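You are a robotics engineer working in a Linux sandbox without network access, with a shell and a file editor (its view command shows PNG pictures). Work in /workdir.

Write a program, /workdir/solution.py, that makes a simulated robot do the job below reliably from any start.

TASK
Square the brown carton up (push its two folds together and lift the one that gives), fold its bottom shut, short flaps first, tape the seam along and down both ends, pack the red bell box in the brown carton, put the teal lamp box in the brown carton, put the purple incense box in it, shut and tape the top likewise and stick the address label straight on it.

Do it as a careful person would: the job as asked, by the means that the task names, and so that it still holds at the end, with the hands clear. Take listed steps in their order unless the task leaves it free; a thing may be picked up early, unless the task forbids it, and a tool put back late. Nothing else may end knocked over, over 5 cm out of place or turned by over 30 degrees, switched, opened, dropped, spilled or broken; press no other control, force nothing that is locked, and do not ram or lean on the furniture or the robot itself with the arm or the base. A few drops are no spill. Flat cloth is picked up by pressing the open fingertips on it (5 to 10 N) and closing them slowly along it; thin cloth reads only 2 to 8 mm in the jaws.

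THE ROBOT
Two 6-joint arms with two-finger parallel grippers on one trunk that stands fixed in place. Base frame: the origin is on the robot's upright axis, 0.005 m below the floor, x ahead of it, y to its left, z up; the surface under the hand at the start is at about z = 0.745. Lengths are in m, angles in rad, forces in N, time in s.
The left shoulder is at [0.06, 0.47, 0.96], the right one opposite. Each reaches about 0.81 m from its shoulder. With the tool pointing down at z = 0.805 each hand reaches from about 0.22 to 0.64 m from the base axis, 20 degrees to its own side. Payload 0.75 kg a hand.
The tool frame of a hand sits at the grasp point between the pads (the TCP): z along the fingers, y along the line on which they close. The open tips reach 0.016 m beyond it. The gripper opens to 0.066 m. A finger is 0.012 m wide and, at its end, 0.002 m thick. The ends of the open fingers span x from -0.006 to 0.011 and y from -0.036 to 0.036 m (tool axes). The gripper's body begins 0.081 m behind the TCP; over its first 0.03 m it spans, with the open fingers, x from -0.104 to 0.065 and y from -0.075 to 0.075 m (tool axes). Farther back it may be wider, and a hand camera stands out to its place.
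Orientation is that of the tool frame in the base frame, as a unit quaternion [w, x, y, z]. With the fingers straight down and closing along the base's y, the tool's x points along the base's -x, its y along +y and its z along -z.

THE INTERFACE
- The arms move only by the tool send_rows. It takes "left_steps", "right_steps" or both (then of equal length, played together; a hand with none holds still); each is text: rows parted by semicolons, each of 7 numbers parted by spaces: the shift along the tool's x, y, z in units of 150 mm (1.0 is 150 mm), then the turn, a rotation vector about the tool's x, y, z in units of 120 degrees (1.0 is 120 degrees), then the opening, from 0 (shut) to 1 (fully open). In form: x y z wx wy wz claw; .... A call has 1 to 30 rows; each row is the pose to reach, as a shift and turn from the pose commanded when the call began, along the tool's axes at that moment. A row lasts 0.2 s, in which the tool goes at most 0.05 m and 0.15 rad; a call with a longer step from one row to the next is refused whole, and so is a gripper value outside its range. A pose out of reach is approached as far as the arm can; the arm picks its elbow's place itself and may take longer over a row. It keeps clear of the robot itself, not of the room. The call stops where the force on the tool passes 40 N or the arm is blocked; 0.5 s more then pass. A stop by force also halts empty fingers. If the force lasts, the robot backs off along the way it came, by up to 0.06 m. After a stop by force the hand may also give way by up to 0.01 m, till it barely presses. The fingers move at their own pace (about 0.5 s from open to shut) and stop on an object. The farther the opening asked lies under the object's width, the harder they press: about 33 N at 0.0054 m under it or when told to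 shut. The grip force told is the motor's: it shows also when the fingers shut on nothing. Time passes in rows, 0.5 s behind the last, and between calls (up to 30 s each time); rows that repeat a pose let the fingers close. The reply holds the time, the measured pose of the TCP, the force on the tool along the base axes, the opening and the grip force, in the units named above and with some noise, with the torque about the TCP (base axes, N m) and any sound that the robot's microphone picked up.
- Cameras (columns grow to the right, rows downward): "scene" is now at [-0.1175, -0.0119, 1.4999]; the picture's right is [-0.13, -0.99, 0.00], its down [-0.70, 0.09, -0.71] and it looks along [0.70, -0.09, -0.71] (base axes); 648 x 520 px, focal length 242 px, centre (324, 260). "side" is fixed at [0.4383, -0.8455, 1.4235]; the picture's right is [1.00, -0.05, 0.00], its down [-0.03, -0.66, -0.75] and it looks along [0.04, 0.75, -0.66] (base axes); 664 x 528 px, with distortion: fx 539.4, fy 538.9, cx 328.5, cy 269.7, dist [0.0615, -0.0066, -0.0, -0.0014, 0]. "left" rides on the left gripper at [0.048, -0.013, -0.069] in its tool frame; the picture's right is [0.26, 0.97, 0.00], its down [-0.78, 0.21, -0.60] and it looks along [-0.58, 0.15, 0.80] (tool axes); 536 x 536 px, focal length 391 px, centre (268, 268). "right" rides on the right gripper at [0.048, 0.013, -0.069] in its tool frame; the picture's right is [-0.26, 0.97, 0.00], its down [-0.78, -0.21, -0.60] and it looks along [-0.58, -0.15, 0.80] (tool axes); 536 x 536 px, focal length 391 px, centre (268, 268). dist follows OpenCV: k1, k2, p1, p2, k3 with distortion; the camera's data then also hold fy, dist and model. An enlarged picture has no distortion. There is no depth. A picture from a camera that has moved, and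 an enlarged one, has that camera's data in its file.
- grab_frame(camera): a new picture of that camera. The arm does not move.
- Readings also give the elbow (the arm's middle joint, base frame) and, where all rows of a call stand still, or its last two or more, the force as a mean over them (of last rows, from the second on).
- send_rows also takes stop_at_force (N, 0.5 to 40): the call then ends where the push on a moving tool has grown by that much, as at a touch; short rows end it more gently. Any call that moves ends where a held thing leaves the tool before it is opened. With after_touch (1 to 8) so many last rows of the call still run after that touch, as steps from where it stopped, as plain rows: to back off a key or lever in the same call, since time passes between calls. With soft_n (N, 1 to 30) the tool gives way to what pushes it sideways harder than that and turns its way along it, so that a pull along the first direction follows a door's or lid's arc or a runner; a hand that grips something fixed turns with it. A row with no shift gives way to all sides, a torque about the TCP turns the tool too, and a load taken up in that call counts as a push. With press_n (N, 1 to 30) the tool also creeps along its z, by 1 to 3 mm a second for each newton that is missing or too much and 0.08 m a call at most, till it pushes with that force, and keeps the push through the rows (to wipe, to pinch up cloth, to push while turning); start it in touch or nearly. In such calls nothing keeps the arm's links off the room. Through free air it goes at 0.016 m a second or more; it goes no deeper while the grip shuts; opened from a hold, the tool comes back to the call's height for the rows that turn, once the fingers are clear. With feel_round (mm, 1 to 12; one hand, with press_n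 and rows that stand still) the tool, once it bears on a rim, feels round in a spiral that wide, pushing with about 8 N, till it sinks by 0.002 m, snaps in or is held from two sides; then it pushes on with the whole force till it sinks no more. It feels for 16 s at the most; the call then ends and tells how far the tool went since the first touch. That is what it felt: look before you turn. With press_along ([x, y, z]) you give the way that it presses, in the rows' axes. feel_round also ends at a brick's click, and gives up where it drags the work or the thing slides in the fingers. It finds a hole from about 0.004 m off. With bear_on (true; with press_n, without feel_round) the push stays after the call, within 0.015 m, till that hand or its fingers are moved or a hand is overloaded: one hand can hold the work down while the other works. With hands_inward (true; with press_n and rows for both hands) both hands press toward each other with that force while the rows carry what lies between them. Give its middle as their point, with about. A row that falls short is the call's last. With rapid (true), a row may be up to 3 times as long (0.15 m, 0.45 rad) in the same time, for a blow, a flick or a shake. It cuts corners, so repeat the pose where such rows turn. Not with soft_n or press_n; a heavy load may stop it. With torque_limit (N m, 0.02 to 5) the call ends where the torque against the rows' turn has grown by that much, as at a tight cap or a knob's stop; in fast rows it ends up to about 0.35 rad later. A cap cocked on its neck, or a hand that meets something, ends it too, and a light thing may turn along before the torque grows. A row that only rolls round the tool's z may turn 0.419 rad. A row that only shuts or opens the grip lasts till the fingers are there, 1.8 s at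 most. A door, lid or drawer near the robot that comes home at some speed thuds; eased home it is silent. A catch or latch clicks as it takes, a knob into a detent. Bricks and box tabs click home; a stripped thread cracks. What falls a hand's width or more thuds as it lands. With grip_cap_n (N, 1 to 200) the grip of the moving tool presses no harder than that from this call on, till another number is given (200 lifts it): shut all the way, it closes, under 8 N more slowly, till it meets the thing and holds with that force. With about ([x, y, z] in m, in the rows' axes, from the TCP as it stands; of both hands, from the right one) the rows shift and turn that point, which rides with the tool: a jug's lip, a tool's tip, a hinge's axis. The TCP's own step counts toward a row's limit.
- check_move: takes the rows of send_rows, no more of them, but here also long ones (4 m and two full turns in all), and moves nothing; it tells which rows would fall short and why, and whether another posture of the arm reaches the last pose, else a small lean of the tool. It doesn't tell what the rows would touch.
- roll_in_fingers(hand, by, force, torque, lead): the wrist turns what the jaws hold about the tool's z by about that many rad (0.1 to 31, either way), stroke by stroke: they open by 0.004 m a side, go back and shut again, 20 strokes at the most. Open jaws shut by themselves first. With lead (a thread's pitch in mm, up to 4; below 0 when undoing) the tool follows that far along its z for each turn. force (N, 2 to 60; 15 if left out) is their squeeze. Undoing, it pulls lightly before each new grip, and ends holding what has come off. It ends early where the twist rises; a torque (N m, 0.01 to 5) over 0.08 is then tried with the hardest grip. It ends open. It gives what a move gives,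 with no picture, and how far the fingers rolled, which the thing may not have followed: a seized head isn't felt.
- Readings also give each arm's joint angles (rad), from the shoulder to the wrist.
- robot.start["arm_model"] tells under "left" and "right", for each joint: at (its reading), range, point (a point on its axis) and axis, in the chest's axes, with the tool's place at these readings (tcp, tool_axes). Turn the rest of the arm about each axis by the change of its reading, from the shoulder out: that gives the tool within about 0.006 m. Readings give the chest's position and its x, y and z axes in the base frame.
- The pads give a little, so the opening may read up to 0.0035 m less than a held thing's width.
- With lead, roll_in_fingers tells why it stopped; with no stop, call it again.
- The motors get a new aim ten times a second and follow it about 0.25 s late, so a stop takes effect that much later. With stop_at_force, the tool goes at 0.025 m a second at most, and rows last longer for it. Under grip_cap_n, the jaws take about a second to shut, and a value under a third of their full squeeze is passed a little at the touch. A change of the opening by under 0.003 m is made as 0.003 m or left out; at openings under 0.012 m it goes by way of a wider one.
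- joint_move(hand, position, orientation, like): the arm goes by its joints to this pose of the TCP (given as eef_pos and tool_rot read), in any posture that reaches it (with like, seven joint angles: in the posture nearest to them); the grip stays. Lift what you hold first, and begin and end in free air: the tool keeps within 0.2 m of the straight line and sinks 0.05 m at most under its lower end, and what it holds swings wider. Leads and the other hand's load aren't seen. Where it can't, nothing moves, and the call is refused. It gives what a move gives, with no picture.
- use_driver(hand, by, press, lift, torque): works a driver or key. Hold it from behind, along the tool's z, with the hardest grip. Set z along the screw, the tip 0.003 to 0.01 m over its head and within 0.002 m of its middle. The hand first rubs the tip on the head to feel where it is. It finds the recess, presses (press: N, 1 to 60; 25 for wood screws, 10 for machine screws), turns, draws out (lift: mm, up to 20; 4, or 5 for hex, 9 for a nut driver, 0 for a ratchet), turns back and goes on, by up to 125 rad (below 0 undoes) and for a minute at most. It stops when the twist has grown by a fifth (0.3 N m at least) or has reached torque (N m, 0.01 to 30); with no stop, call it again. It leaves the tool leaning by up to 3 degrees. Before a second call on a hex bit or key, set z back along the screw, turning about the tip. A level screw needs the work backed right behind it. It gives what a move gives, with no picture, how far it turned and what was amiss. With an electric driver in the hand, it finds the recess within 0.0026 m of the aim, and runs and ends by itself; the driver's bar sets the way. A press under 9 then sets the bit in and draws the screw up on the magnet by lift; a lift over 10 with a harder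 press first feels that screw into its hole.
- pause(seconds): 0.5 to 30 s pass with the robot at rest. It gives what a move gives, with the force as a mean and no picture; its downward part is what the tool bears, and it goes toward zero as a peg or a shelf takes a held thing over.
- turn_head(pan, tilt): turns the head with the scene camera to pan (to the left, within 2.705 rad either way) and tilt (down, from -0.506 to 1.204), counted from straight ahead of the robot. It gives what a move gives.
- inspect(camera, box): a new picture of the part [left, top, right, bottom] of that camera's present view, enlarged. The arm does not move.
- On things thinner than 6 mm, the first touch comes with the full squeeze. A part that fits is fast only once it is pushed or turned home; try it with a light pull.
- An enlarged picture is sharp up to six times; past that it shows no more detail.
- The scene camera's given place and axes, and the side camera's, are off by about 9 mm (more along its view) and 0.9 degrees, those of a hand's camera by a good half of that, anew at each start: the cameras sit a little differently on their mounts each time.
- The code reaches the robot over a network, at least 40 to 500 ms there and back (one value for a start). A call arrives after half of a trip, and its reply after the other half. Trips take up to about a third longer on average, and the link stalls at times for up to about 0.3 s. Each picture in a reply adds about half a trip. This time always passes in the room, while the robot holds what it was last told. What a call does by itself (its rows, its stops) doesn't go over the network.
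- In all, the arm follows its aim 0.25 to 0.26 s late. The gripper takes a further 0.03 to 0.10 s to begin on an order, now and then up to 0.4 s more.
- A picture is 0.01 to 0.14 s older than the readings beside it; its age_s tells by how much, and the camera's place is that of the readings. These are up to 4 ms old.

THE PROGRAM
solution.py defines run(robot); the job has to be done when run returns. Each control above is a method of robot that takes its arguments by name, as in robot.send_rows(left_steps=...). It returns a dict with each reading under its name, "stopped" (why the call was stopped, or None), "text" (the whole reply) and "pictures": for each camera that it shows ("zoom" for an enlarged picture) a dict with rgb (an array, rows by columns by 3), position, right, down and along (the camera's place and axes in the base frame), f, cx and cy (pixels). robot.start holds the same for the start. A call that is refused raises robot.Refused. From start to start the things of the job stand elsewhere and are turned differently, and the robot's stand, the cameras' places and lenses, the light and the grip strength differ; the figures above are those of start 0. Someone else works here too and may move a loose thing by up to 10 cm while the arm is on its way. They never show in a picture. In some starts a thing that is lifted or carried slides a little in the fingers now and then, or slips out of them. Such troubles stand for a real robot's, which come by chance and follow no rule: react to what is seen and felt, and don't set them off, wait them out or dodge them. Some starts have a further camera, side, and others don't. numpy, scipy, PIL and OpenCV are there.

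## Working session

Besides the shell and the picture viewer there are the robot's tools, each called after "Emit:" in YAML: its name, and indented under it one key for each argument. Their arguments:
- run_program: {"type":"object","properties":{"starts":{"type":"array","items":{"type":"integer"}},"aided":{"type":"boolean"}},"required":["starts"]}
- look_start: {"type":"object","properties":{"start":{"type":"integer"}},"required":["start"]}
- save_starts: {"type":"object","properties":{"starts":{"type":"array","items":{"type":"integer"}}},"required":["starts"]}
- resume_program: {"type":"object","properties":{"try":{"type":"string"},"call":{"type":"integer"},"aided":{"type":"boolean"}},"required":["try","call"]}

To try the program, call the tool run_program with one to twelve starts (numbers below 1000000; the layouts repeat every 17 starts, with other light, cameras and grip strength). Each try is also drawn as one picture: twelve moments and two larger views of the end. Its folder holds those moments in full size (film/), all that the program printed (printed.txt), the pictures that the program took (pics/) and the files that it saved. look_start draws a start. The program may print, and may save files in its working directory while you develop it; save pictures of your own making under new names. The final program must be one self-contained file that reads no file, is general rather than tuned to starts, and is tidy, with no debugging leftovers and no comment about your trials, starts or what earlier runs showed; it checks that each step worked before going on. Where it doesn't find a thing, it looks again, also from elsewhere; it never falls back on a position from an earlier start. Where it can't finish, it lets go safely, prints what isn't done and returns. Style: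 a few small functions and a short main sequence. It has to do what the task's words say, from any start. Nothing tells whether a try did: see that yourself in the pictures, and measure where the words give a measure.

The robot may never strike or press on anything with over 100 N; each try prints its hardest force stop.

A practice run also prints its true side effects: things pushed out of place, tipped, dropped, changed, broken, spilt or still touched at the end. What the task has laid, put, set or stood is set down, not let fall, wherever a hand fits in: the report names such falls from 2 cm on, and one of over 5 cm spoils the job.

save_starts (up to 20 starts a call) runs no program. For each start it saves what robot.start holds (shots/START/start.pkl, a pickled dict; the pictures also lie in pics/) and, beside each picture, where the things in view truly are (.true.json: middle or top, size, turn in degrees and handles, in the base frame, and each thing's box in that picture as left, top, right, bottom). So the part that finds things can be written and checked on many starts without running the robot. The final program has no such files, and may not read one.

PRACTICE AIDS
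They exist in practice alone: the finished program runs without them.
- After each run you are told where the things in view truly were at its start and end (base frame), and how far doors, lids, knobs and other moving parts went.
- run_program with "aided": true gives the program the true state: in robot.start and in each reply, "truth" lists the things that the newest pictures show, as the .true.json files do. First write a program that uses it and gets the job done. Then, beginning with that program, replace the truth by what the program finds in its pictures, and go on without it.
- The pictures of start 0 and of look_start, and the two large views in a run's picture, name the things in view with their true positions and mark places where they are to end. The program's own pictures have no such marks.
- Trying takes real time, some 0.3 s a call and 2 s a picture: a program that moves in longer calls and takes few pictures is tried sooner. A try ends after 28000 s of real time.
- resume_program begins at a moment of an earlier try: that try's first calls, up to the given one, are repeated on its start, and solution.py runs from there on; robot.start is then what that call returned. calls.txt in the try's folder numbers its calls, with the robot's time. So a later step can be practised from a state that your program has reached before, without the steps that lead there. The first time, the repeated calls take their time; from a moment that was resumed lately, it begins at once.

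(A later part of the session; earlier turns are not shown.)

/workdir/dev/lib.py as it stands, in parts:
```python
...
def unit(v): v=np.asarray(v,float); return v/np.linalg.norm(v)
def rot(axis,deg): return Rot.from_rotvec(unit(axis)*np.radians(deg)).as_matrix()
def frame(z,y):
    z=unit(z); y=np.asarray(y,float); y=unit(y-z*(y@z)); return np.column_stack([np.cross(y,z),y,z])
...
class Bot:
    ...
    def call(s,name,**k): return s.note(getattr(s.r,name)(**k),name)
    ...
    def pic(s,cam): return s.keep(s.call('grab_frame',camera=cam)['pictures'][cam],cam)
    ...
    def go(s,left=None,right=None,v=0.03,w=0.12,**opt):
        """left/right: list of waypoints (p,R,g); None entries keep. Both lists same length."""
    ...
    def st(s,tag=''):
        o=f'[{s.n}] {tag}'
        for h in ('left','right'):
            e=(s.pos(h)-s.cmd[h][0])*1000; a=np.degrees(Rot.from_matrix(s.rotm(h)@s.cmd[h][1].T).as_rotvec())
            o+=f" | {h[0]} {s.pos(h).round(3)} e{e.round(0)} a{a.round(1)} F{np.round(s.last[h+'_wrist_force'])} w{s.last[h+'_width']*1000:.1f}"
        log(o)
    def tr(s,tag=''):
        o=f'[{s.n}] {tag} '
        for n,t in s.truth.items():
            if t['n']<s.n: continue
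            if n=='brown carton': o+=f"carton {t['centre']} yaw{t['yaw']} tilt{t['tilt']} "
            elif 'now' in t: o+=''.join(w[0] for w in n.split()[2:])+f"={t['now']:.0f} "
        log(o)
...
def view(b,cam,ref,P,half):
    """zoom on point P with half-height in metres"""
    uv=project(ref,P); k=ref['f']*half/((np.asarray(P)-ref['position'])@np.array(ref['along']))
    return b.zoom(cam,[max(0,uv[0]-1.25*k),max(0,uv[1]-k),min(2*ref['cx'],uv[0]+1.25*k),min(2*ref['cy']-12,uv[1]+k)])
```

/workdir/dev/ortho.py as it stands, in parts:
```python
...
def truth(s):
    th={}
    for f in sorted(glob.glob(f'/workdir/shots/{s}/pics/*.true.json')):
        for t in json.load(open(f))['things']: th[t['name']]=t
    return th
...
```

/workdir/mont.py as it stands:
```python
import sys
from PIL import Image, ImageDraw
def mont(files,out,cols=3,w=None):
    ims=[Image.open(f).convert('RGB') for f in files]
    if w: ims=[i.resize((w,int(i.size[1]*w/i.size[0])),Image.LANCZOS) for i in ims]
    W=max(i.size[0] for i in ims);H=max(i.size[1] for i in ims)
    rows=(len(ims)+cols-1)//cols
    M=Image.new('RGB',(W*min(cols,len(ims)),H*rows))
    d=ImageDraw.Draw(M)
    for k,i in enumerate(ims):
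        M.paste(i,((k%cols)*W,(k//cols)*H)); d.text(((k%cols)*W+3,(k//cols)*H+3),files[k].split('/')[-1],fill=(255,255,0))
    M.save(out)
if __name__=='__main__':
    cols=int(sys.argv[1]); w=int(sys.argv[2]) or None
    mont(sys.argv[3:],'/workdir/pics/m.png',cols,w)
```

View /workdir/pics/m.png

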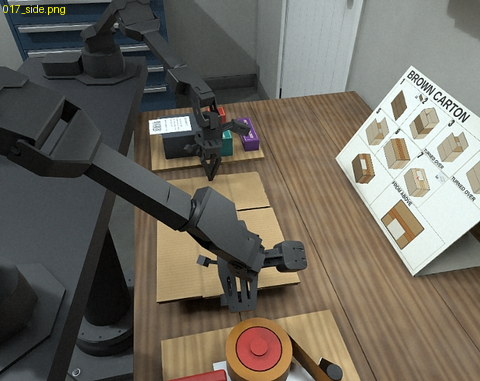

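```bash
cd /workdir; ls; cat dev/lib.py; cat solution.py; cat show.sh
```

```text
dev
mont.py
pics
runs
shots
show.sh
solution.py
start0
import json, os, sys, time, pickle
import numpy as np
from scipy.spatial.transform import Rotation as Rot, Slerp
np.set_printoptions(precision=4, suppress=True, linewidth=200)
def log(*a):
    with open('log.txt','a') as f: print(*a,file=f)
def q2R(q): return Rot.from_quat([q[1],q[2],q[3],q[0]]).as_matrix()
def R2q(R):
    q=Rot.from_matrix(R).as_quat(); return [float(q[3]),float(q[0]),float(q[1]),float(q[2])]
def unit(v): v=np.asarray(v,float); return v/np.linalg.norm(v)
def rot(axis,deg): return Rot.from_rotvec(unit(axis)*np.radians(deg)).as_matrix()
def frame(z,y):
    z=unit(z); y=np.asarray(y,float); y=unit(y-z*(y@z)); return np.column_stack([np.cross(y,z),y,z])
X,Y,Z=np.eye(3)
DOWN=frame(-Z,Y)
class Bot:
    def __init__(s,robot,state=None):
        s.r=robot; s.last=robot.start; s.truth={}; s.n=0; s.hist=[]
        s.cmd={h:[np.array(s.last[h+'_eef_pos']),q2R(s.last[h+'_tool_rot']),min(1,s.last[h+'_width']/0.066)] for h in ('left','right')} if 'left_eef_pos' in s.last else None
        if state:
            hist=pickle.load(open(f'/workdir/runs/{state[0]}/hist.pkl','rb'))
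            s.hist=[h for h in hist if h['n']<=state[1]]
            s.cmd=s.hist[-1]['cmd']; s.n=state[1]; s.truth=dict(s.hist[-1]['truth']); s.last=s.hist[-1]['last']
        else: s.note(robot.start,'start',0)
    def note(s,r,name,inc=1):
        s.n+=inc
        for t in r.get('truth') or []: s.truth[t['name']]=dict(t,n=s.n)
        if 'left_eef_pos' in r: s.last={k:v for k,v in r.items() if k not in('pictures','truth')}
        s.hist.append(dict(n=s.n,name=name,cmd={h:[c[0].copy(),c[1].copy(),c[2]] for h,c in s.cmd.items()},truth=dict(s.truth),last=s.last,text=r['text']))
        pickle.dump(s.hist,open('hist.pkl','wb'))
        extra=[l for l in r['text'].split('\n') if not l.startswith(('left_','right_','chest','head pan','time_s','left joints allow','right joints allow','taken','stops so far','stopped in')) and 'of its own' not in l]
        if extra or r['stopped']: log(f'[{s.n}] {name}:',r['stopped'],extra)
        return r
    def call(s,name,**k): return s.note(getattr(s.r,name)(**k),name)
    def pos(s,h): return np.array(s.last[h+'_eef_pos'])
    def rotm(s,h): return q2R(s.last[h+'_tool_rot'])
    def keep(s,p,cam):
        from PIL import Image
        os.makedirs('p',exist_ok=True); Image.fromarray(p['rgb']).save(f'p/{s.n:03d}_{cam}.png',compress_level=1)
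        json.dump({k:(v.tolist() if hasattr(v,'tolist') else v) for k,v in p.items() if k!='rgb'},open(f'p/{s.n:03d}_{cam}.json','w')); return p
    def pic(s,cam): return s.keep(s.call('grab_frame',camera=cam)['pictures'][cam],cam)
    def zoom(s,cam,box): return s.keep(s.call('inspect',camera=cam,box=[int(b) for b in box])['pictures']['zoom'],cam+'z')
    def jump(s,h,p,R,like=None):
        k=dict(hand=h,position=[float(v) for v in p],orientation=R2q(R))
        if like is not None: k['like']=[float(v) for v in like]
        try: r=s.r.joint_move(**k)
        except s.r.Refused: s.n+=1; raise
        s.cmd[h][0]=np.array(p,float); s.cmd[h][1]=np.array(R)
        return s.note(r,'joint_move')
    def go(s,left=None,right=None,v=0.03,w=0.12,**opt):
        """left/right: list of waypoints (p,R,g); None entries keep. Both lists same length."""
        ways={h:x for h,x in (('left',left),('right',right)) if x is not None}
        ways={h:([x] if isinstance(x,tuple) else x) for h,x in ways.items()}
        cur={h:list(s.cmd[h]) for h in ways}; rows={h:[] for h in ways}
        for i in range(max(len(x) for x in ways.values())):
            n=1; nxt={}
            for h,x in ways.items():
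                t=tuple(x[min(i,len(x)-1)] or ())+(None,)*3
                nxt[h]=[cur[h][k] if t[k] is None else (np.asarray(t[k],float) if k<2 else t[k]) for k in range(3)]
                n=max(n,int(np.ceil(np.linalg.norm(nxt[h][0]-cur[h][0])/v-1e-6)),int(np.ceil(Rot.from_matrix(cur[h][1].T@nxt[h][1]).magnitude()/w-1e-6)))
            for h in ways:
                rv=Rot.from_matrix(cur[h][1].T@nxt[h][1]).as_rotvec()
                for k in range(1,n+1):
                    a=k/n; rows[h].append([cur[h][0]+a*(nxt[h][0]-cur[h][0]),cur[h][1]@Rot.from_rotvec(a*rv).as_matrix(),nxt[h][2]])
                cur[h]=nxt[h]
        N=len(next(iter(rows.values())))
        for a in range(0,N,30):
            k=dict(opt)
            for h in ways:
                p0,R0,_=s.cmd[h]
                k[h+'_steps']=';'.join(' '.join(f'{u:.5f}' for u in [*(R0.T@(p-p0)/0.15),*(Rot.from_matrix(R0.T@R).as_rotvec()/np.radians(120)),g]) for p,R,g in rows[h][a:a+30])
            r=s.r.send_rows(**k)
            for h in ways: s.cmd[h]=list(rows[h][min(N,a+30)-1])
            if r['stopped']:
                for h in ways: s.cmd[h]=[np.array(r[h+'_eef_pos']),q2R(r[h+'_tool_rot']),s.cmd[h][2]]
            s.note(r,'send_rows')
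            if r['stopped']: break
        return r
    def grip(s,h,g): return s.go(**{h:[(None,None,g)]})
    def st(s,tag=''):
        o=f'[{s.n}] {tag}'
        for h in ('left','right'):
            e=(s.pos(h)-s.cmd[h][0])*1000; a=np.degrees(Rot.from_matrix(s.rotm(h)@s.cmd[h][1].T).as_rotvec())
            o+=f" | {h[0]} {s.pos(h).round(3)} e{e.round(0)} a{a.round(1)} F{np.round(s.last[h+'_wrist_force'])} w{s.last[h+'_width']*1000:.1f}"
        log(o)
    def tr(s,tag=''):
        o=f'[{s.n}] {tag} '
        for n,t in s.truth.items():
            if t['n']<s.n: continue
            if n=='brown carton': o+=f"carton {t['centre']} yaw{t['yaw']} tilt{t['tilt']} "
            elif 'now' in t: o+=''.join(w[0] for w in n.split()[2:])+f"={t['now']:.0f} "
        log(o)
def project(pic,P):
    d=np.asarray(P,float)-np.array(pic['position']); z=d@np.array(pic['along'])
    return np.stack([pic['cx']+pic['f']*(d@np.array(pic['right']))/z,pic['cy']+pic['f']*(d@np.array(pic['down']))/z],-1)
def ray(pic,uv):
    uv=np.asarray(uv,float)
    return (uv[...,:1]-pic['cx'])/pic['f']*np.array(pic['right'])+(uv[...,1:]-pic['cy'])/pic['f']*np.array(pic['down'])+np.array(pic['along'])
def onplane(pic,uv,z):
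    d=ray(pic,uv); o=np.array(pic['position']); return o+d*((z-o[2])/d[...,2:])
def view(b,cam,ref,P,half):
    """zoom on point P with half-height in metres"""
    uv=project(ref,P); k=ref['f']*half/((np.asarray(P)-ref['position'])@np.array(ref['along']))
    return b.zoom(cam,[max(0,uv[0]-1.25*k),max(0,uv[1]-k),min(2*ref['cx'],uv[0]+1.25*k),min(2*ref['cy']-12,uv[1]+k)])
import sys; sys.path.insert(0,'/workdir/dev')
from lib import *
def run(robot):
    b=Bot(robot,('008_start0',13))
    S=pickle.load(open('/workdir/shots/0/start.pkl','rb'))['pictures']
    c=b.truth['brown carton']; Rz=rot(Z,c['yaw']+90); v=Rz@X; u=-Rz@Y
    zt=c['foot_top_z'][0]
    L=np.array([*c['centre'][:2],zt])-0.12*u
    def RL(a): return rot(v,-a)@frame(-Z,-u)
    def RR(a): return rot(v,a)@frame(-Z,-u)
    def atl(p,a,g): return (p-RL(a)@[0.003,0.033*g,0.016],RL(a),g)
    def atr(p,a): return (p-RR(a)@[0.003,-0.033,0.016],RR(a),1)
    def pose(th,sh,a,g,sq):
        l=L+sh*u; t=np.radians(th)
        F=l+(0.24+0.17*np.cos(t))*u+0.17*np.sin(t)*Z
        return atl(l+0.006*u+0.004*Z,a,g),atr(F-sq*u+0.014*Z,25)
    th=lambda: b.truth['brown carton left wall']['now']
    b.go(right=[pose(7,0,22,1,.035)[1]],v=0.005); b.st(); b.tr()
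    seqs=[[(7,0,16,1,.02)],[(7+9*k,0.031*k,16,1-k,.02) for k in np.linspace(0,1,14)],[(30,.031,16,0,.012)],[(40,.05,25,0,.008)],[(50,.07,43,0,.008)],[(t,.07,43,0,.008) for t in (60,70,80)],[(t,.07,43,0,.008) for t in (85,90)]]
    for seq in seqs:
        P=[pose(*t) for t in seq]
        r=b.go(left=[p[0] for p in P],right=[p[1] for p in P],v=0.008,w=0.03); b.st(); b.tr(seq[-1])
        if seq[-1][0] in (30,90): b.pic('side')
        if r['stopped'] or th()<3: b.pic('side'); return
    view(b,'scene',S['scene'],L+0.2*u+0.08*Z,0.25)
    p=b.cmd['right'][0]
    b.go(right=[(p+0.04*u,)],v=0.01); b.tr()
    b.go(right=[(p+0.08*u,),(p+0.1*u+0.1*Z,)],v=0.01); b.tr()
    for i in range(2): b.call('pause',seconds=4); b.tr()
    view(b,'scene',S['scene'],L+0.2*u+0.08*Z,0.25)
#!/bin/bash
cd /workdir; d=$(ls -d runs/* | tail -1); cat $d/log.txt | cut -c1-400; rm -f pics/m.png; ls $d/p >/dev/null 2>&1 && python3 mont.py ${1:-3} ${2:-520} $d/p/*.png
```

```bash
cd /workdir; cat dev/kin.py; ls runs; ls start0/pics; python3 -c "
import pickle
h=pickle.load(open('runs/004_start0/hist.pkl','rb'))
import json
for t in h[-1]['truth']: print(json.dumps(t))
"
```

```text
import numpy as np
from lib import *
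SH={'left':np.array([0.06,0.47,0.96]),'right':np.array([0.06,-0.47,0.96])}
L1=np.hypot(0.3,0.06); A1=np.arctan2(0.06,0.3); L2=0.3; L3=0.1997
LO=np.array([-3.054,-1.815,0.035,-3.054,-1.8326,-3.054]); HI=np.array([3.054,1.2217,3.1067,3.054,2.199,3.054])
SG={'right':np.ones(6),'left':np.array([-1,1,1,-1,1,-1.])}
T0=np.array([[0,0,1],[0,1,0],[-1,0,0.]])
def Rx(a): c,s=np.cos(a),np.sin(a); return np.array([[1,0,0],[0,c,-s],[0,s,c]])
def Ry(a): c,s=np.cos(a),np.sin(a); return np.array([[c,0,s],[0,1,0],[-s,0,c]])
def Rz_(a): c,s=np.cos(a),np.sin(a); return np.array([[c,-s,0],[s,c,0],[0,0,1]])
def fk(h,q,jac=False):
    q=np.asarray(q)*SG[h]
    R0=Rz_(q[0]); R1=R0@Ry(q[1]); E=SH[h]+R1@[0.06,0,0.3]
    R2=R1@Ry(q[2]-np.pi/2); W=E+R2@[L2,0,0]; R3=R2@Rx(q[3]); R4=R3@Ry(q[4]); R5=R4@Rx(q[5])
    p=W+R5@[L3,0,0]
    if not jac: return p,R5@T0
    ax=[Z,R0[:,1],R0[:,1],R2[:,0],R3[:,1],R4[:,0]]; pt=[SH[h],SH[h],E,W,W,W]
    J=np.array([np.r_[np.cross(a,p-o),a] for a,o in zip(ax,pt)]).T*SG[h]
    return p,R5@T0,J,E,W
def ik(h,p,R,near=None):
    W=p-L3*R[:,2]-SH[h]; q0=np.arctan2(W[1],W[0]); r=np.hypot(W[0],W[1]); d=np.hypot(r,W[2])
    if d>L1+L2: return None
    a=np.arccos((L1**2+d*d-L2**2)/(2*L1*d)); e=np.arccos((L1**2+L2**2-d*d)/(2*L1*L2))
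    q1=np.arctan2(r,W[2])-a-A1; q2=np.pi-e+A1
    M=(Rz_(q0)@Ry(q1+q2-np.pi/2)).T@R@T0.T
    q4=np.arccos(np.clip(M[0,0],-1,1)); q3=np.arctan2(M[1,0],-M[2,0]); q5=np.arctan2(M[0,1],M[0,2])
    wrap=lambda x:(x+np.pi)%(2*np.pi)-np.pi
    S=[np.array([q0,q1,q2,q3,q4,q5])*SG[h],np.array([q0,q1,q2,wrap(q3+np.pi),-q4,wrap(q5+np.pi)])*SG[h]]
    if near is None: return min(S,key=lambda s:abs(s[3]))
    return min(S,key=lambda s:np.abs(s-near).sum())
def reach(h,p,R): return np.linalg.norm(p-L3*R[:,2]-SH[h])
def q6(r,h): return np.delete(np.array(r[h+'_joint angles']),2)
def boxpts(lo,hi,step=0.01):
    g=[np.linspace(a,b,max(2,int(np.ceil(abs(b-a)/step))+1)) for a,b in zip(lo,hi)]
    P=np.stack(np.meshgrid(*g,indexing='ij'),-1); m=np.ones(P.shape[:3],bool); m[1:-1,1:-1,1:-1]=0
    return P[m]
def handpts(h,g):
    s=1 if h=='right' else -1
    parts={'bar':np.vstack([boxpts([-.02,-.075,-.10],[.025,.075,-.075]),boxpts([-.03,-.03,-.10],[.033,.03,-.09])]),
     'cam':boxpts([.046,s*.016-.011,-.09],[.066,s*.016+.011,-.069]),
     'd405':np.array([[x,y,z] for x,z in [(-.03,-.1),(-.05,-.11),(-.07,-.095),(-.088,-.082),(-.097,-.092),(-.104,-.104),(-.085,-.118),(-.066,-.128),(-.04,-.125)] for y in (-.025,-.008,.008,.025)]),
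     'wrist':boxpts([-.03,-.028,-.23],[.03,.028,-.10],0.015)}
    f=[]
    for t in np.linspace(0,1,7):
        for x in (-.003-.019*t,.009+.021*t):
            for y in (.006*t,.002+.024*t):
                f+=[[x,k*(y+.033*g),.016-.058*t] for k in (1,-1)]
    f+=[[x,k*(.026+.033*g),z] for x in (-.02,.025) for k in (1,-1) for z in (-.055,-.07)]
    parts['fing']=np.array(f)
    return parts
def boxdist(P,c,R,half):
    d=np.abs((P-c)@R)-half
    return np.linalg.norm(np.maximum(d,0),axis=-1)+np.minimum(d.max(-1),0)
def obstacles(T):
    ob={}
    for n in ('red bell box','teal lamp box','purple incense box','label feeder','order board','tape gun board'):
        if n in T: ob[n.split()[-2] if 'box' in n or 'board' in n else 'feeder']=(np.array(T[n]['centre']),rot(Z,T[n]['yaw']),np.array(T[n]['size'])/2)
    if 'red tape gun' in T:
        t=T['red tape gun']; R=rot(Z,t['yaw']); ob['roll']=(np.array(t['centre'])+R@[0.03,0.005,0],R,np.array([.05,.057,.029]))
    return ob
def clear(h,pose,ob,zt,lim=0.01):
    p,R,g=pose; out=[]
    for k,P in handpts(h,g).items():
        W=p+P@R.T
        if k!='fing' and W[:,2].min()-zt<lim: out.append(f'{k}-table {1000*(W[:,2].min()-zt):.0f}')
        for n,b in ob.items():
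            d=boxdist(W,*b).min()
            if d<lim: out.append(f'{k}-{n} {1000*d:.0f}')
    return f'reach {reach(h,p,R):.3f} '+' '.join(out)
if __name__=='__main__':
    import glob
    for f in sorted(glob.glob('/workdir/runs/*/hist.pkl'))[:5]:
        H=pickle.load(open(f,'rb'))[-1]['last']
        for h in SH:
            p,R=fk(h,q6(H,h)); print(h,p-H[h+'_eef_pos'],Rot.from_matrix(R.T@q2R(H[h+'_tool_rot'])).magnitude(),ik(h,p,R,q6(H,h))-q6(H,h))
002_start0
003_start0
004_start0
005_start0
006_start0
007_start0
008_start0
009_start0
010_start0
011_start0
012_start0
013_start0
014_start0
000_left.json
000_left.png
000_right.json
000_right.png
000_scene.json
000_scene.png
000_side.json
000_side.png
"brown carton"
"red bell box"
"brown carton inside"
"teal lamp box"
"purple incense box"
"address label"
"label feeder"
"order board"
"brown carton back bottom flap"
"brown carton front bottom flap"
"brown carton back wall"
"brown carton left bottom flap"
"brown carton left wall"
"brown carton right bottom flap"
"brown carton right wall"
"brown carton left top flap"
"red tape gun"
"tape gun board"
"brown carton right top flap"
"brown carton back top flap"
```

View /workdir/start0/pics/000_side.png

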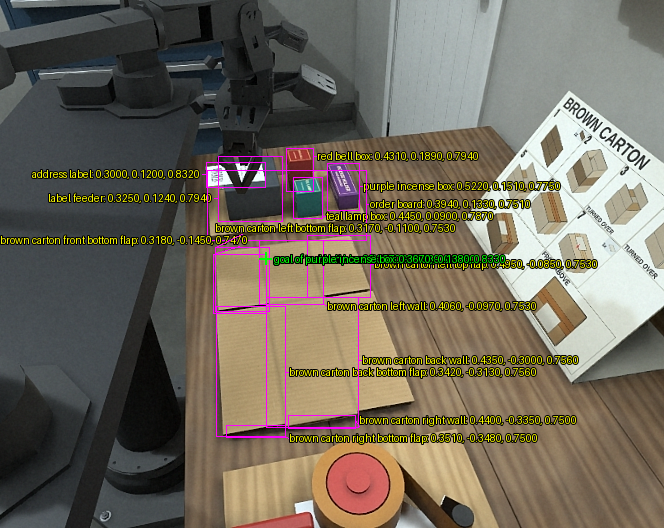

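```bash
cd /workdir; python3 -c "
import pickle
h=pickle.load(open('runs/004_start0/hist.pkl','rb'))
import json
for t in h[-1]['truth'].values(): print(json.dumps(t))
"; cat runs/008_start0/log.txt | cut -c1-330; ls runs/00[2-5]_start0/p runs/00[2-3]_start0
```

```text
{"name": "brown carton", "centre": [0.411, -0.132, 0.747], "size": [0.24, 0.101, 0.004], "yaw": -82.0, "tilt": 0, "foot_top_z": [0.745, 0.748], "n": 13}
{"name": "red bell box", "centre": [0.431, 0.189, 0.794], "size": [0.05, 0.05, 0.075], "yaw": -82.0, "tilt": 0, "foot_top_z": [0.757, 0.832], "n": 13}
{"name": "brown carton inside", "top": [0.367, -0.138, 0.833], "size": [0.228, 0.158], "yaw": -82.0, "n": 13}
{"name": "teal lamp box", "centre": [0.445, 0.09, 0.787], "size": [0.052, 0.052, 0.06], "yaw": -82.0, "tilt": 0, "foot_top_z": [0.757, 0.817], "n": 13}
{"name": "purple incense box", "centre": [0.522, 0.151, 0.775], "size": [0.13, 0.042, 0.036], "yaw": -82.0, "tilt": 0, "foot_top_z": [0.757, 0.793], "n": 13}
{"name": "address label", "centre": [0.3, 0.12, 0.832], "size": [0.076, 0.114, 0.0], "yaw": -82.0, "tilt": 0, "foot_top_z": [0.831, 0.833], "n": 13}
{"name": "label feeder", "centre": [0.325, 0.124, 0.794], "size": [0.12, 0.118, 0.075], "yaw": -82.0, "tilt": 0, "foot_top_z": [0.757, 0.832], "n": 13}
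{"name": "order board", "centre": [0.394, 0.133, 0.751], "size": [0.2, 0.32, 0.012], "yaw": -82.0, "tilt": 0, "foot_top_z": [0.745, 0.757], "n": 13}
{"name": "brown carton back bottom flap", "centre": [0.342, -0.313, 0.756], "handles": [[0.313, -0.357, 0.756]], "moves": "turns", "axis": [0.14, -0.99, 0.0], "pivot": [0.385, -0.307, 0.756], "now": 0.0, "shut_open": [90.0, 0.0], "n": 7}
{"name": "brown carton front bottom flap", "centre": [0.318, -0.145, 0.747], "handles": [[0.278, -0.111, 0.747]], "moves": "turns", "axis": [-0.14, 0.99, 0.0], "pivot": [0.361, -0.139, 0.747], "now": 0.0, "shut_open": [90.0, 0.0], "n": 10}
{"name": "brown carton back wall", "centre": [0.435, -0.3, 0.756], "moves": "turns", "axis": [-0.99, -0.14, 0.0], "pivot": [0.452, -0.419, 0.754], "now": 178.0, "shut_open": [90.0, 0.0], "n": 13}
{"name": "brown carton left bottom flap", "centre": [0.317, -0.11, 0.753], "handles": [[0.286, -0.142, 0.754]], "moves": "turns", "axis": [0.14, -0.99, 0.03], "pivot": [0.36, -0.104, 0.753], "now": 0.0, "shut_open": [90.0, 0.0], "n": 13}
{"name": "brown carton left wall", "centre": [0.406, -0.097, 0.753], "moves": "turns", "axis": [-0.99, -0.14, 0.0], "pivot": [0.418, -0.181, 0.755], "now": 2.0, "shut_open": [90.0, 0.0], "n": 13}
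{"name": "brown carton right bottom flap", "centre": [0.351, -0.348, 0.75], "handles": [[0.312, -0.325, 0.749]], "moves": "turns", "axis": [-0.14, 0.99, -0.03], "pivot": [0.393, -0.342, 0.75], "now": -0.0, "shut_open": [90.0, 0.0], "n": 7}
{"name": "brown carton right wall", "centre": [0.44, -0.335, 0.75], "moves": "turns", "axis": [-0.99, -0.14, 0.0], "pivot": [0.428, -0.251, 0.748], "now": 2.0, "shut_open": [90.0, 0.0], "n": 13}
{"name": "brown carton left top flap", "centre": [0.495, -0.085, 0.753], "handles": [[0.53, -0.08, 0.753]], "moves": "turns", "axis": [-0.14, 0.99, -0.03], "pivot": [0.452, -0.091, 0.753], "now": 0.0, "shut_open": [90.0, 0.0], "n": 10}
{"name": "red tape gun", "centre": [0.454, -0.555, 0.786], "size": [0.307, 0.125, 0.058], "yaw": 8.0, "tilt": 0, "foot_top_z": [0.757, 0.815], "handles": [[0.364, -0.585, 0.786]], "n": 13}
{"name": "tape gun board", "centre": [0.49, -0.55, 0.751], "size": [0.17, 0.32, 0.012], "yaw": -82.0, "tilt": 0, "foot_top_z": [0.745, 0.757], "n": 13}
{"name": "brown carton right top flap", "centre": [0.529, -0.322, 0.75], "handles": [[0.563, -0.318, 0.75]], "moves": "turns", "axis": [0.14, -0.99, 0.03], "pivot": [0.486, -0.328, 0.75], "now": -0.0, "shut_open": [90.0, 0.0], "n": 13}
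{"name": "brown carton back top flap", "centre": [0.528, -0.287, 0.756], "handles": [[0.562, -0.282, 0.756]], "moves": "turns", "axis": [-0.14, 0.99, 0.0], "pivot": [0.485, -0.293, 0.756], "now": 0.0, "shut_open": [90.0, 0.0], "n": 13}
[2]  | l [ 0.397 -0.02   0.84 ] e[-2.  5. -9.] a[ 1.4  0.9 -0. ] F[-12.  15.   1.] w65.9 | r [ 0.452 -0.407  0.85 ] e[-1.  0. -0.] a[-0.1  0.4  0.2] F[ 3. -1.  5.] w65.9
[3]  | l [ 0.399 -0.023  0.768] e[-0.  3. -2.] a[0.8 0.4 0.2] F[ 3. -2.  8.] w65.9 | r [ 0.452 -0.408  0.778] e[-1. -0. -0.] a[-0.   0.3  0.1] F[ 3. -0.  4.] w65.9
[4]  | l [ 0.404 -0.032  0.768] e[ 3.  9. -2.] a[1.1 0.8 0.7] F[-15.  24.  13.] w65.9 | r [ 0.449 -0.393  0.776] e[-2. -1. -2.] a[-0.   0.7  0.2] F[ 5. -1.  3.] w65.9
[4]  carton [0.411, -0.132, 0.747] yaw-82.0 tilt0 bbf=0 bw=178 lbf=0 lw=2 rbf=-0 rw=2 ltf=0 ftf=0 btf=0 rtf=-0 
[9]  | l [ 0.404 -0.032  0.768] e[ 3.  8. -2.] a[1.  0.6 0.7] F[-15.  24.  11.] w65.9 | r [ 0.447 -0.387  0.776] e[-2. -4. -6.] a[-0.6  0.7  0.1] F[ 9. -3. -0.] w65.9
[9] 0.01 carton [0.41, -0.125, 0.747] yaw-82.0 tilt0 fbf=0 bw=178 lbf=0 lw=2 rbf=-0 rw=2 ltf=0 ftf=0 btf=0 rtf=-0 
[10]  | l [ 0.404 -0.032  0.768] e[ 3.  8. -2.] a[1.1 0.6 0.6] F[-14.  23.  12.] w65.9 | r [ 0.447 -0.387  0.776] e[ -1. -13. -10.] a[-1.5  0.4  0.1] F[ 0. -9. -1.] w65.9
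[10] 0.02 carton [0.41, -0.125, 0.747] yaw-82.0 tilt0 fbf=0 bw=178 lbf=0 lw=2 rbf=-0 rw=2 ltf=0 ftf=0 btf=0 rtf=-0 
[11]  | l [ 0.404 -0.032  0.768] e[ 3.  8. -2.] a[1.1 0.7 0.2] F[-13.  24.  13.] w65.9 | r [ 0.448 -0.386  0.777] e[  1. -21. -12.] a[-2.2  0.1 -0.1] F[  6. -16.  -3.] w66.2
[11] 0.03 carton [0.411, -0.125, 0.747] yaw-82.0 tilt0 fbf=0 bw=178 lbf=0 lw=2 rbf=-0 rw=2 ltf=0 ftf=0 btf=0 rtf=-0 
[12]  | l [ 0.404 -0.032  0.768] e[ 3.  9. -2.] a[1.5 0.5 0. ] F[-14.  23.  14.] w65.9 | r [ 0.448 -0.385  0.778] e[  3. -30. -15.] a[-2.9 -0.1 -0.3] F[ 10. -23.  -4.] w66.2
[12] 0.04 carton [0.411, -0.124, 0.747] yaw-82.0 tilt0 fbf=0 bw=177 lbf=0 lw=3 rbf=-0 rw=3 ltf=0 ftf=0 btf=0 rtf=-0 
[13]  | l [ 0.404 -0.03   0.768] e[ 3. 10. -2.] a[ 1.6  0.6 -0.2] F[-12.  24.  17.] w65.9 | r [ 0.448 -0.384  0.779] e[  4. -38. -17.] a[-3.5 -0.2 -0.6] F[  9. -29.  -5.] w66.2
[13] 0.05 carton [0.411, -0.122, 0.747] yaw-82.0 tilt0 fbf=0 bw=177 lbf=0 lw=3 rbf=-0 rw=3 ltf=0 ftf=0 btf=0 rtf=-0 
runs/002_start0:
calls.txt
film
film.png
pics
printed.txt
solution.py

runs/003_start0:
calls.txt
film
film.png
pics
printed.txt
solution.py

runs/005_start0/p:
003_scenez.json
003_scenez.png
004_right.json
004_right.png
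006_right.json
006_right.png
008_scenez.json
008_scenez.png
009_right.json
009_right.png
012_side.json
012_side.png
013_right.json
013_right.png
```

View /workdir/start0/pics/000_scene.png

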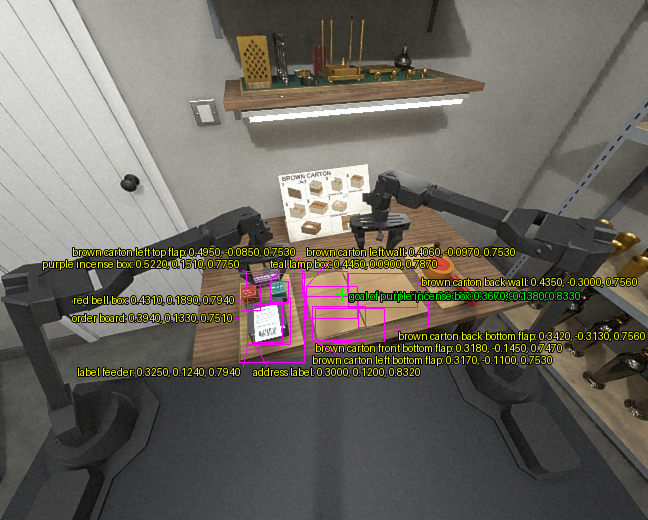

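```bash
cd /workdir; cat > solution.py <<'EOF'
import sys; sys.path.insert(0,'/workdir/dev')
from lib import *
def run(robot):
    b=Bot(robot,('008_start0',13))
    S=pickle.load(open('/workdir/shots/0/start.pkl','rb'))['pictures']
    c=b.truth['brown carton']; Rz=rot(Z,c['yaw']+90); v=Rz@X; u=-Rz@Y
    zt=c['foot_top_z'][0]
    L=np.array([*c['centre'][:2],zt])-0.12*u
    def RL(a): return rot(v,-a)@frame(-Z,-u)
    def RR(a): return rot(v,a)@frame(-Z,-u)
    def atl(p,a,g=1): return (p-RL(a)@[0.003,0.033*g,0.016],RL(a),g)
    def atr(p,a): return (p-RR(a)@[0.003,-0.033,0.016],RR(a),1)
    def pose(th,sh,a,sq):
        l=L+sh*u; t=np.radians(th)
        F=l+(0.24+0.17*np.cos(t))*u+0.17*np.sin(t)*Z
        return atl(l+0.004*u+0.002*Z,a),atr(F-sq*unit(F-l)+0.018*Z,25)
    th=lambda: b.truth['brown carton left wall']['now']
    b.go(right=[pose(7,0,22,.035)[1]],v=0.005); b.st(); b.tr()
    seqs=[[(12,.008,21,.022)],[(18,.018,27,.02)],[(25,.03,35,.018)],[(35,.05,44,.015)],[(45,.07,53,.012)],[(54,.085,60,.012)]]
    for seq in seqs:
        P=[pose(*t) for t in seq]
        r=b.go(left=[p[0] for p in P],right=[p[1] for p in P],v=0.006,w=0.025); b.st(); b.tr(seq[-1])
        if seq[-1][0] in (25,54): b.pic('side')
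        if r['stopped'] or th()<3: b.pic('side'); return
    view(b,'scene',S['scene'],L+0.2*u+0.08*Z,0.25)
    p=b.cmd['right'][0]
    for k in range(1,5):
        b.go(right=[(p+0.015*k*u-0.008*k*Z,)],v=0.01); b.st(); b.tr()
    b.go(right=[(p+0.08*u+0.05*Z,)],v=0.01); b.tr()
    for i in range(2): b.call('pause',seconds=4); b.tr()
    view(b,'scene',S['scene'],L+0.2*u+0.08*Z,0.25)
EOF
```

```text
(no output)
```

Emit:
resume_program:
  try: "008_start0"
  call: 13
  aided: true

```text
start 0: the program ran to its end; ended at 43 s after 18 calls; force stops 0; side effects: carton is still touched; picture: runs/015_start0/film.png
truly, at the start (base frame, m): brown carton middle [0.411, -0.132, 0.747], turned -82.0 degrees; red bell box middle [0.431, 0.189, 0.794], turned -82.0 degrees; brown carton inside top [0.367, -0.138, 0.833], turned -82.0 degrees; teal lamp box middle [0.445, 0.09, 0.787], turned -82.0 degrees; purple incense box middle [0.522, 0.151, 0.775], turned -82.0 degrees; address label middle [0.3, 0.12, 0.832], turned -82.0 degrees; label feeder middle [0.325, 0.124, 0.794], turned -82.0 degrees; order board middle [0.394, 0.133, 0.751], turned -82.0 degrees; brown carton back bottom flap middle [0.342, -0.313, 0.756], turned to 0.0 degrees (shut 90.0, open 0.0); brown carton front bottom flap middle [0.318, -0.145, 0.747], turned to 0.0 degrees (shut 90.0, open 0.0); brown carton back wall middle [0.435, -0.3, 0.756], turned to 178.0 degrees (shut 90.0, open 0.0); brown carton left bottom flap middle [0.317, -0.11, 0.753], turned to 0.0 degrees (shut 90.0, open 0.0); brown carton left wall middle [0.406, -0.097, 0.753], turned to 2.0 degrees (shut 90.0, open 0.0); brown carton right bottom flap middle [0.351, -0.348, 0.75], turned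 to -0.0 degrees (shut 90.0, open 0.0); brown carton right wall middle [0.44, -0.335, 0.75], turned to 2.0 degrees (shut 90.0, open 0.0); brown carton left top flap middle [0.495, -0.085, 0.753], turned to 0.0 degrees (shut 90.0, open 0.0)
truly, at the end (base frame, m): brown carton middle [0.425, -0.21, 0.747], turned -83.0 degrees; red bell box middle [0.431, 0.189, 0.794], turned -82.0 degrees; brown carton inside top [0.381, -0.216, 0.833], turned -83.0 degrees; teal lamp box middle [0.445, 0.09, 0.787], turned -82.0 degrees; purple incense box middle [0.522, 0.151, 0.775], turned -82.0 degrees; address label middle [0.3, 0.12, 0.832], turned -82.0 degrees; brown carton left wall middle [0.421, -0.172, 0.774], turned to 16.1 degrees (shut 90.0, open 0.0); brown carton left top flap middle [0.51, -0.16, 0.774], turned to 0.0 degrees (shut 90.0, open 0.0); brown carton left bottom flap middle [0.331, -0.183, 0.774], turned to 0.0 degrees (shut 90.0, open 0.0); brown carton front top flap middle [0.518, -0.198, 0.747], turned to 0.0 degrees (shut 90.0, open 0.0); brown carton front bottom flap middle [0.332, -0.222, 0.747], turned to 0.1 degrees (shut 90.0, open 0.0); brown carton back wall middle [0.446, -0.372, 0.797], turned to 163.9 degrees (shut 90.0, open 0.0); red tape gun middle [0.454, -0.556, 0.786], turned 7.0 degrees; brown carton right wall middle [0.451, -0.411, 0.77], turned to 16.1 degrees (shut 90.0, open 0.0); brown carton back top flap middle [0.539, -0.36, 0.797], turned to 0.0 degrees (shut 90.0, open 0.0); brown carton back bottom flap middle [0.353, -0.384, 0.797], turned to 0.0 degrees (shut 90.0, open 0.0)
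truly, parts that move: brown carton back bottom flap turns from 90 (shut) to 0 (open) degrees: 0 at the start, 0 to 0 on the way, 0 at the end; brown carton front bottom flap turns from 90 (shut) to 0 (open) degrees: 0 at the start, 0 to 0.1 on the way, 0.1 at the end; brown carton back wall turns from 90 (shut) to 0 (open) degrees: 178 at the start, 124.8 to 178 on the way, 163.9 at the end; brown carton left bottom flap turns from 90 (shut) to 0 (open) degrees: 0 at the start, 0 to 0 on the way, 0 at the end; brown carton left wall turns from 90 (shut) to 0 (open) degrees: 2 at the start, 2 to 55.2 on the way, 16.1 at the end; brown carton right bottom flap turns from 90 (shut) to 0 (open) degrees: -0 at the start, -0 to -0 on the way, -0 at the end; brown carton right wall turns from 90 (shut) to 0 (open) degrees: 2 at the start, 2 to 55.2 on the way, 16.1 at the end; brown carton left top flap turns from 90 (shut) to 0 (open) degrees: 0 at the start, 0 to 0 on the way, 0 at the end
```

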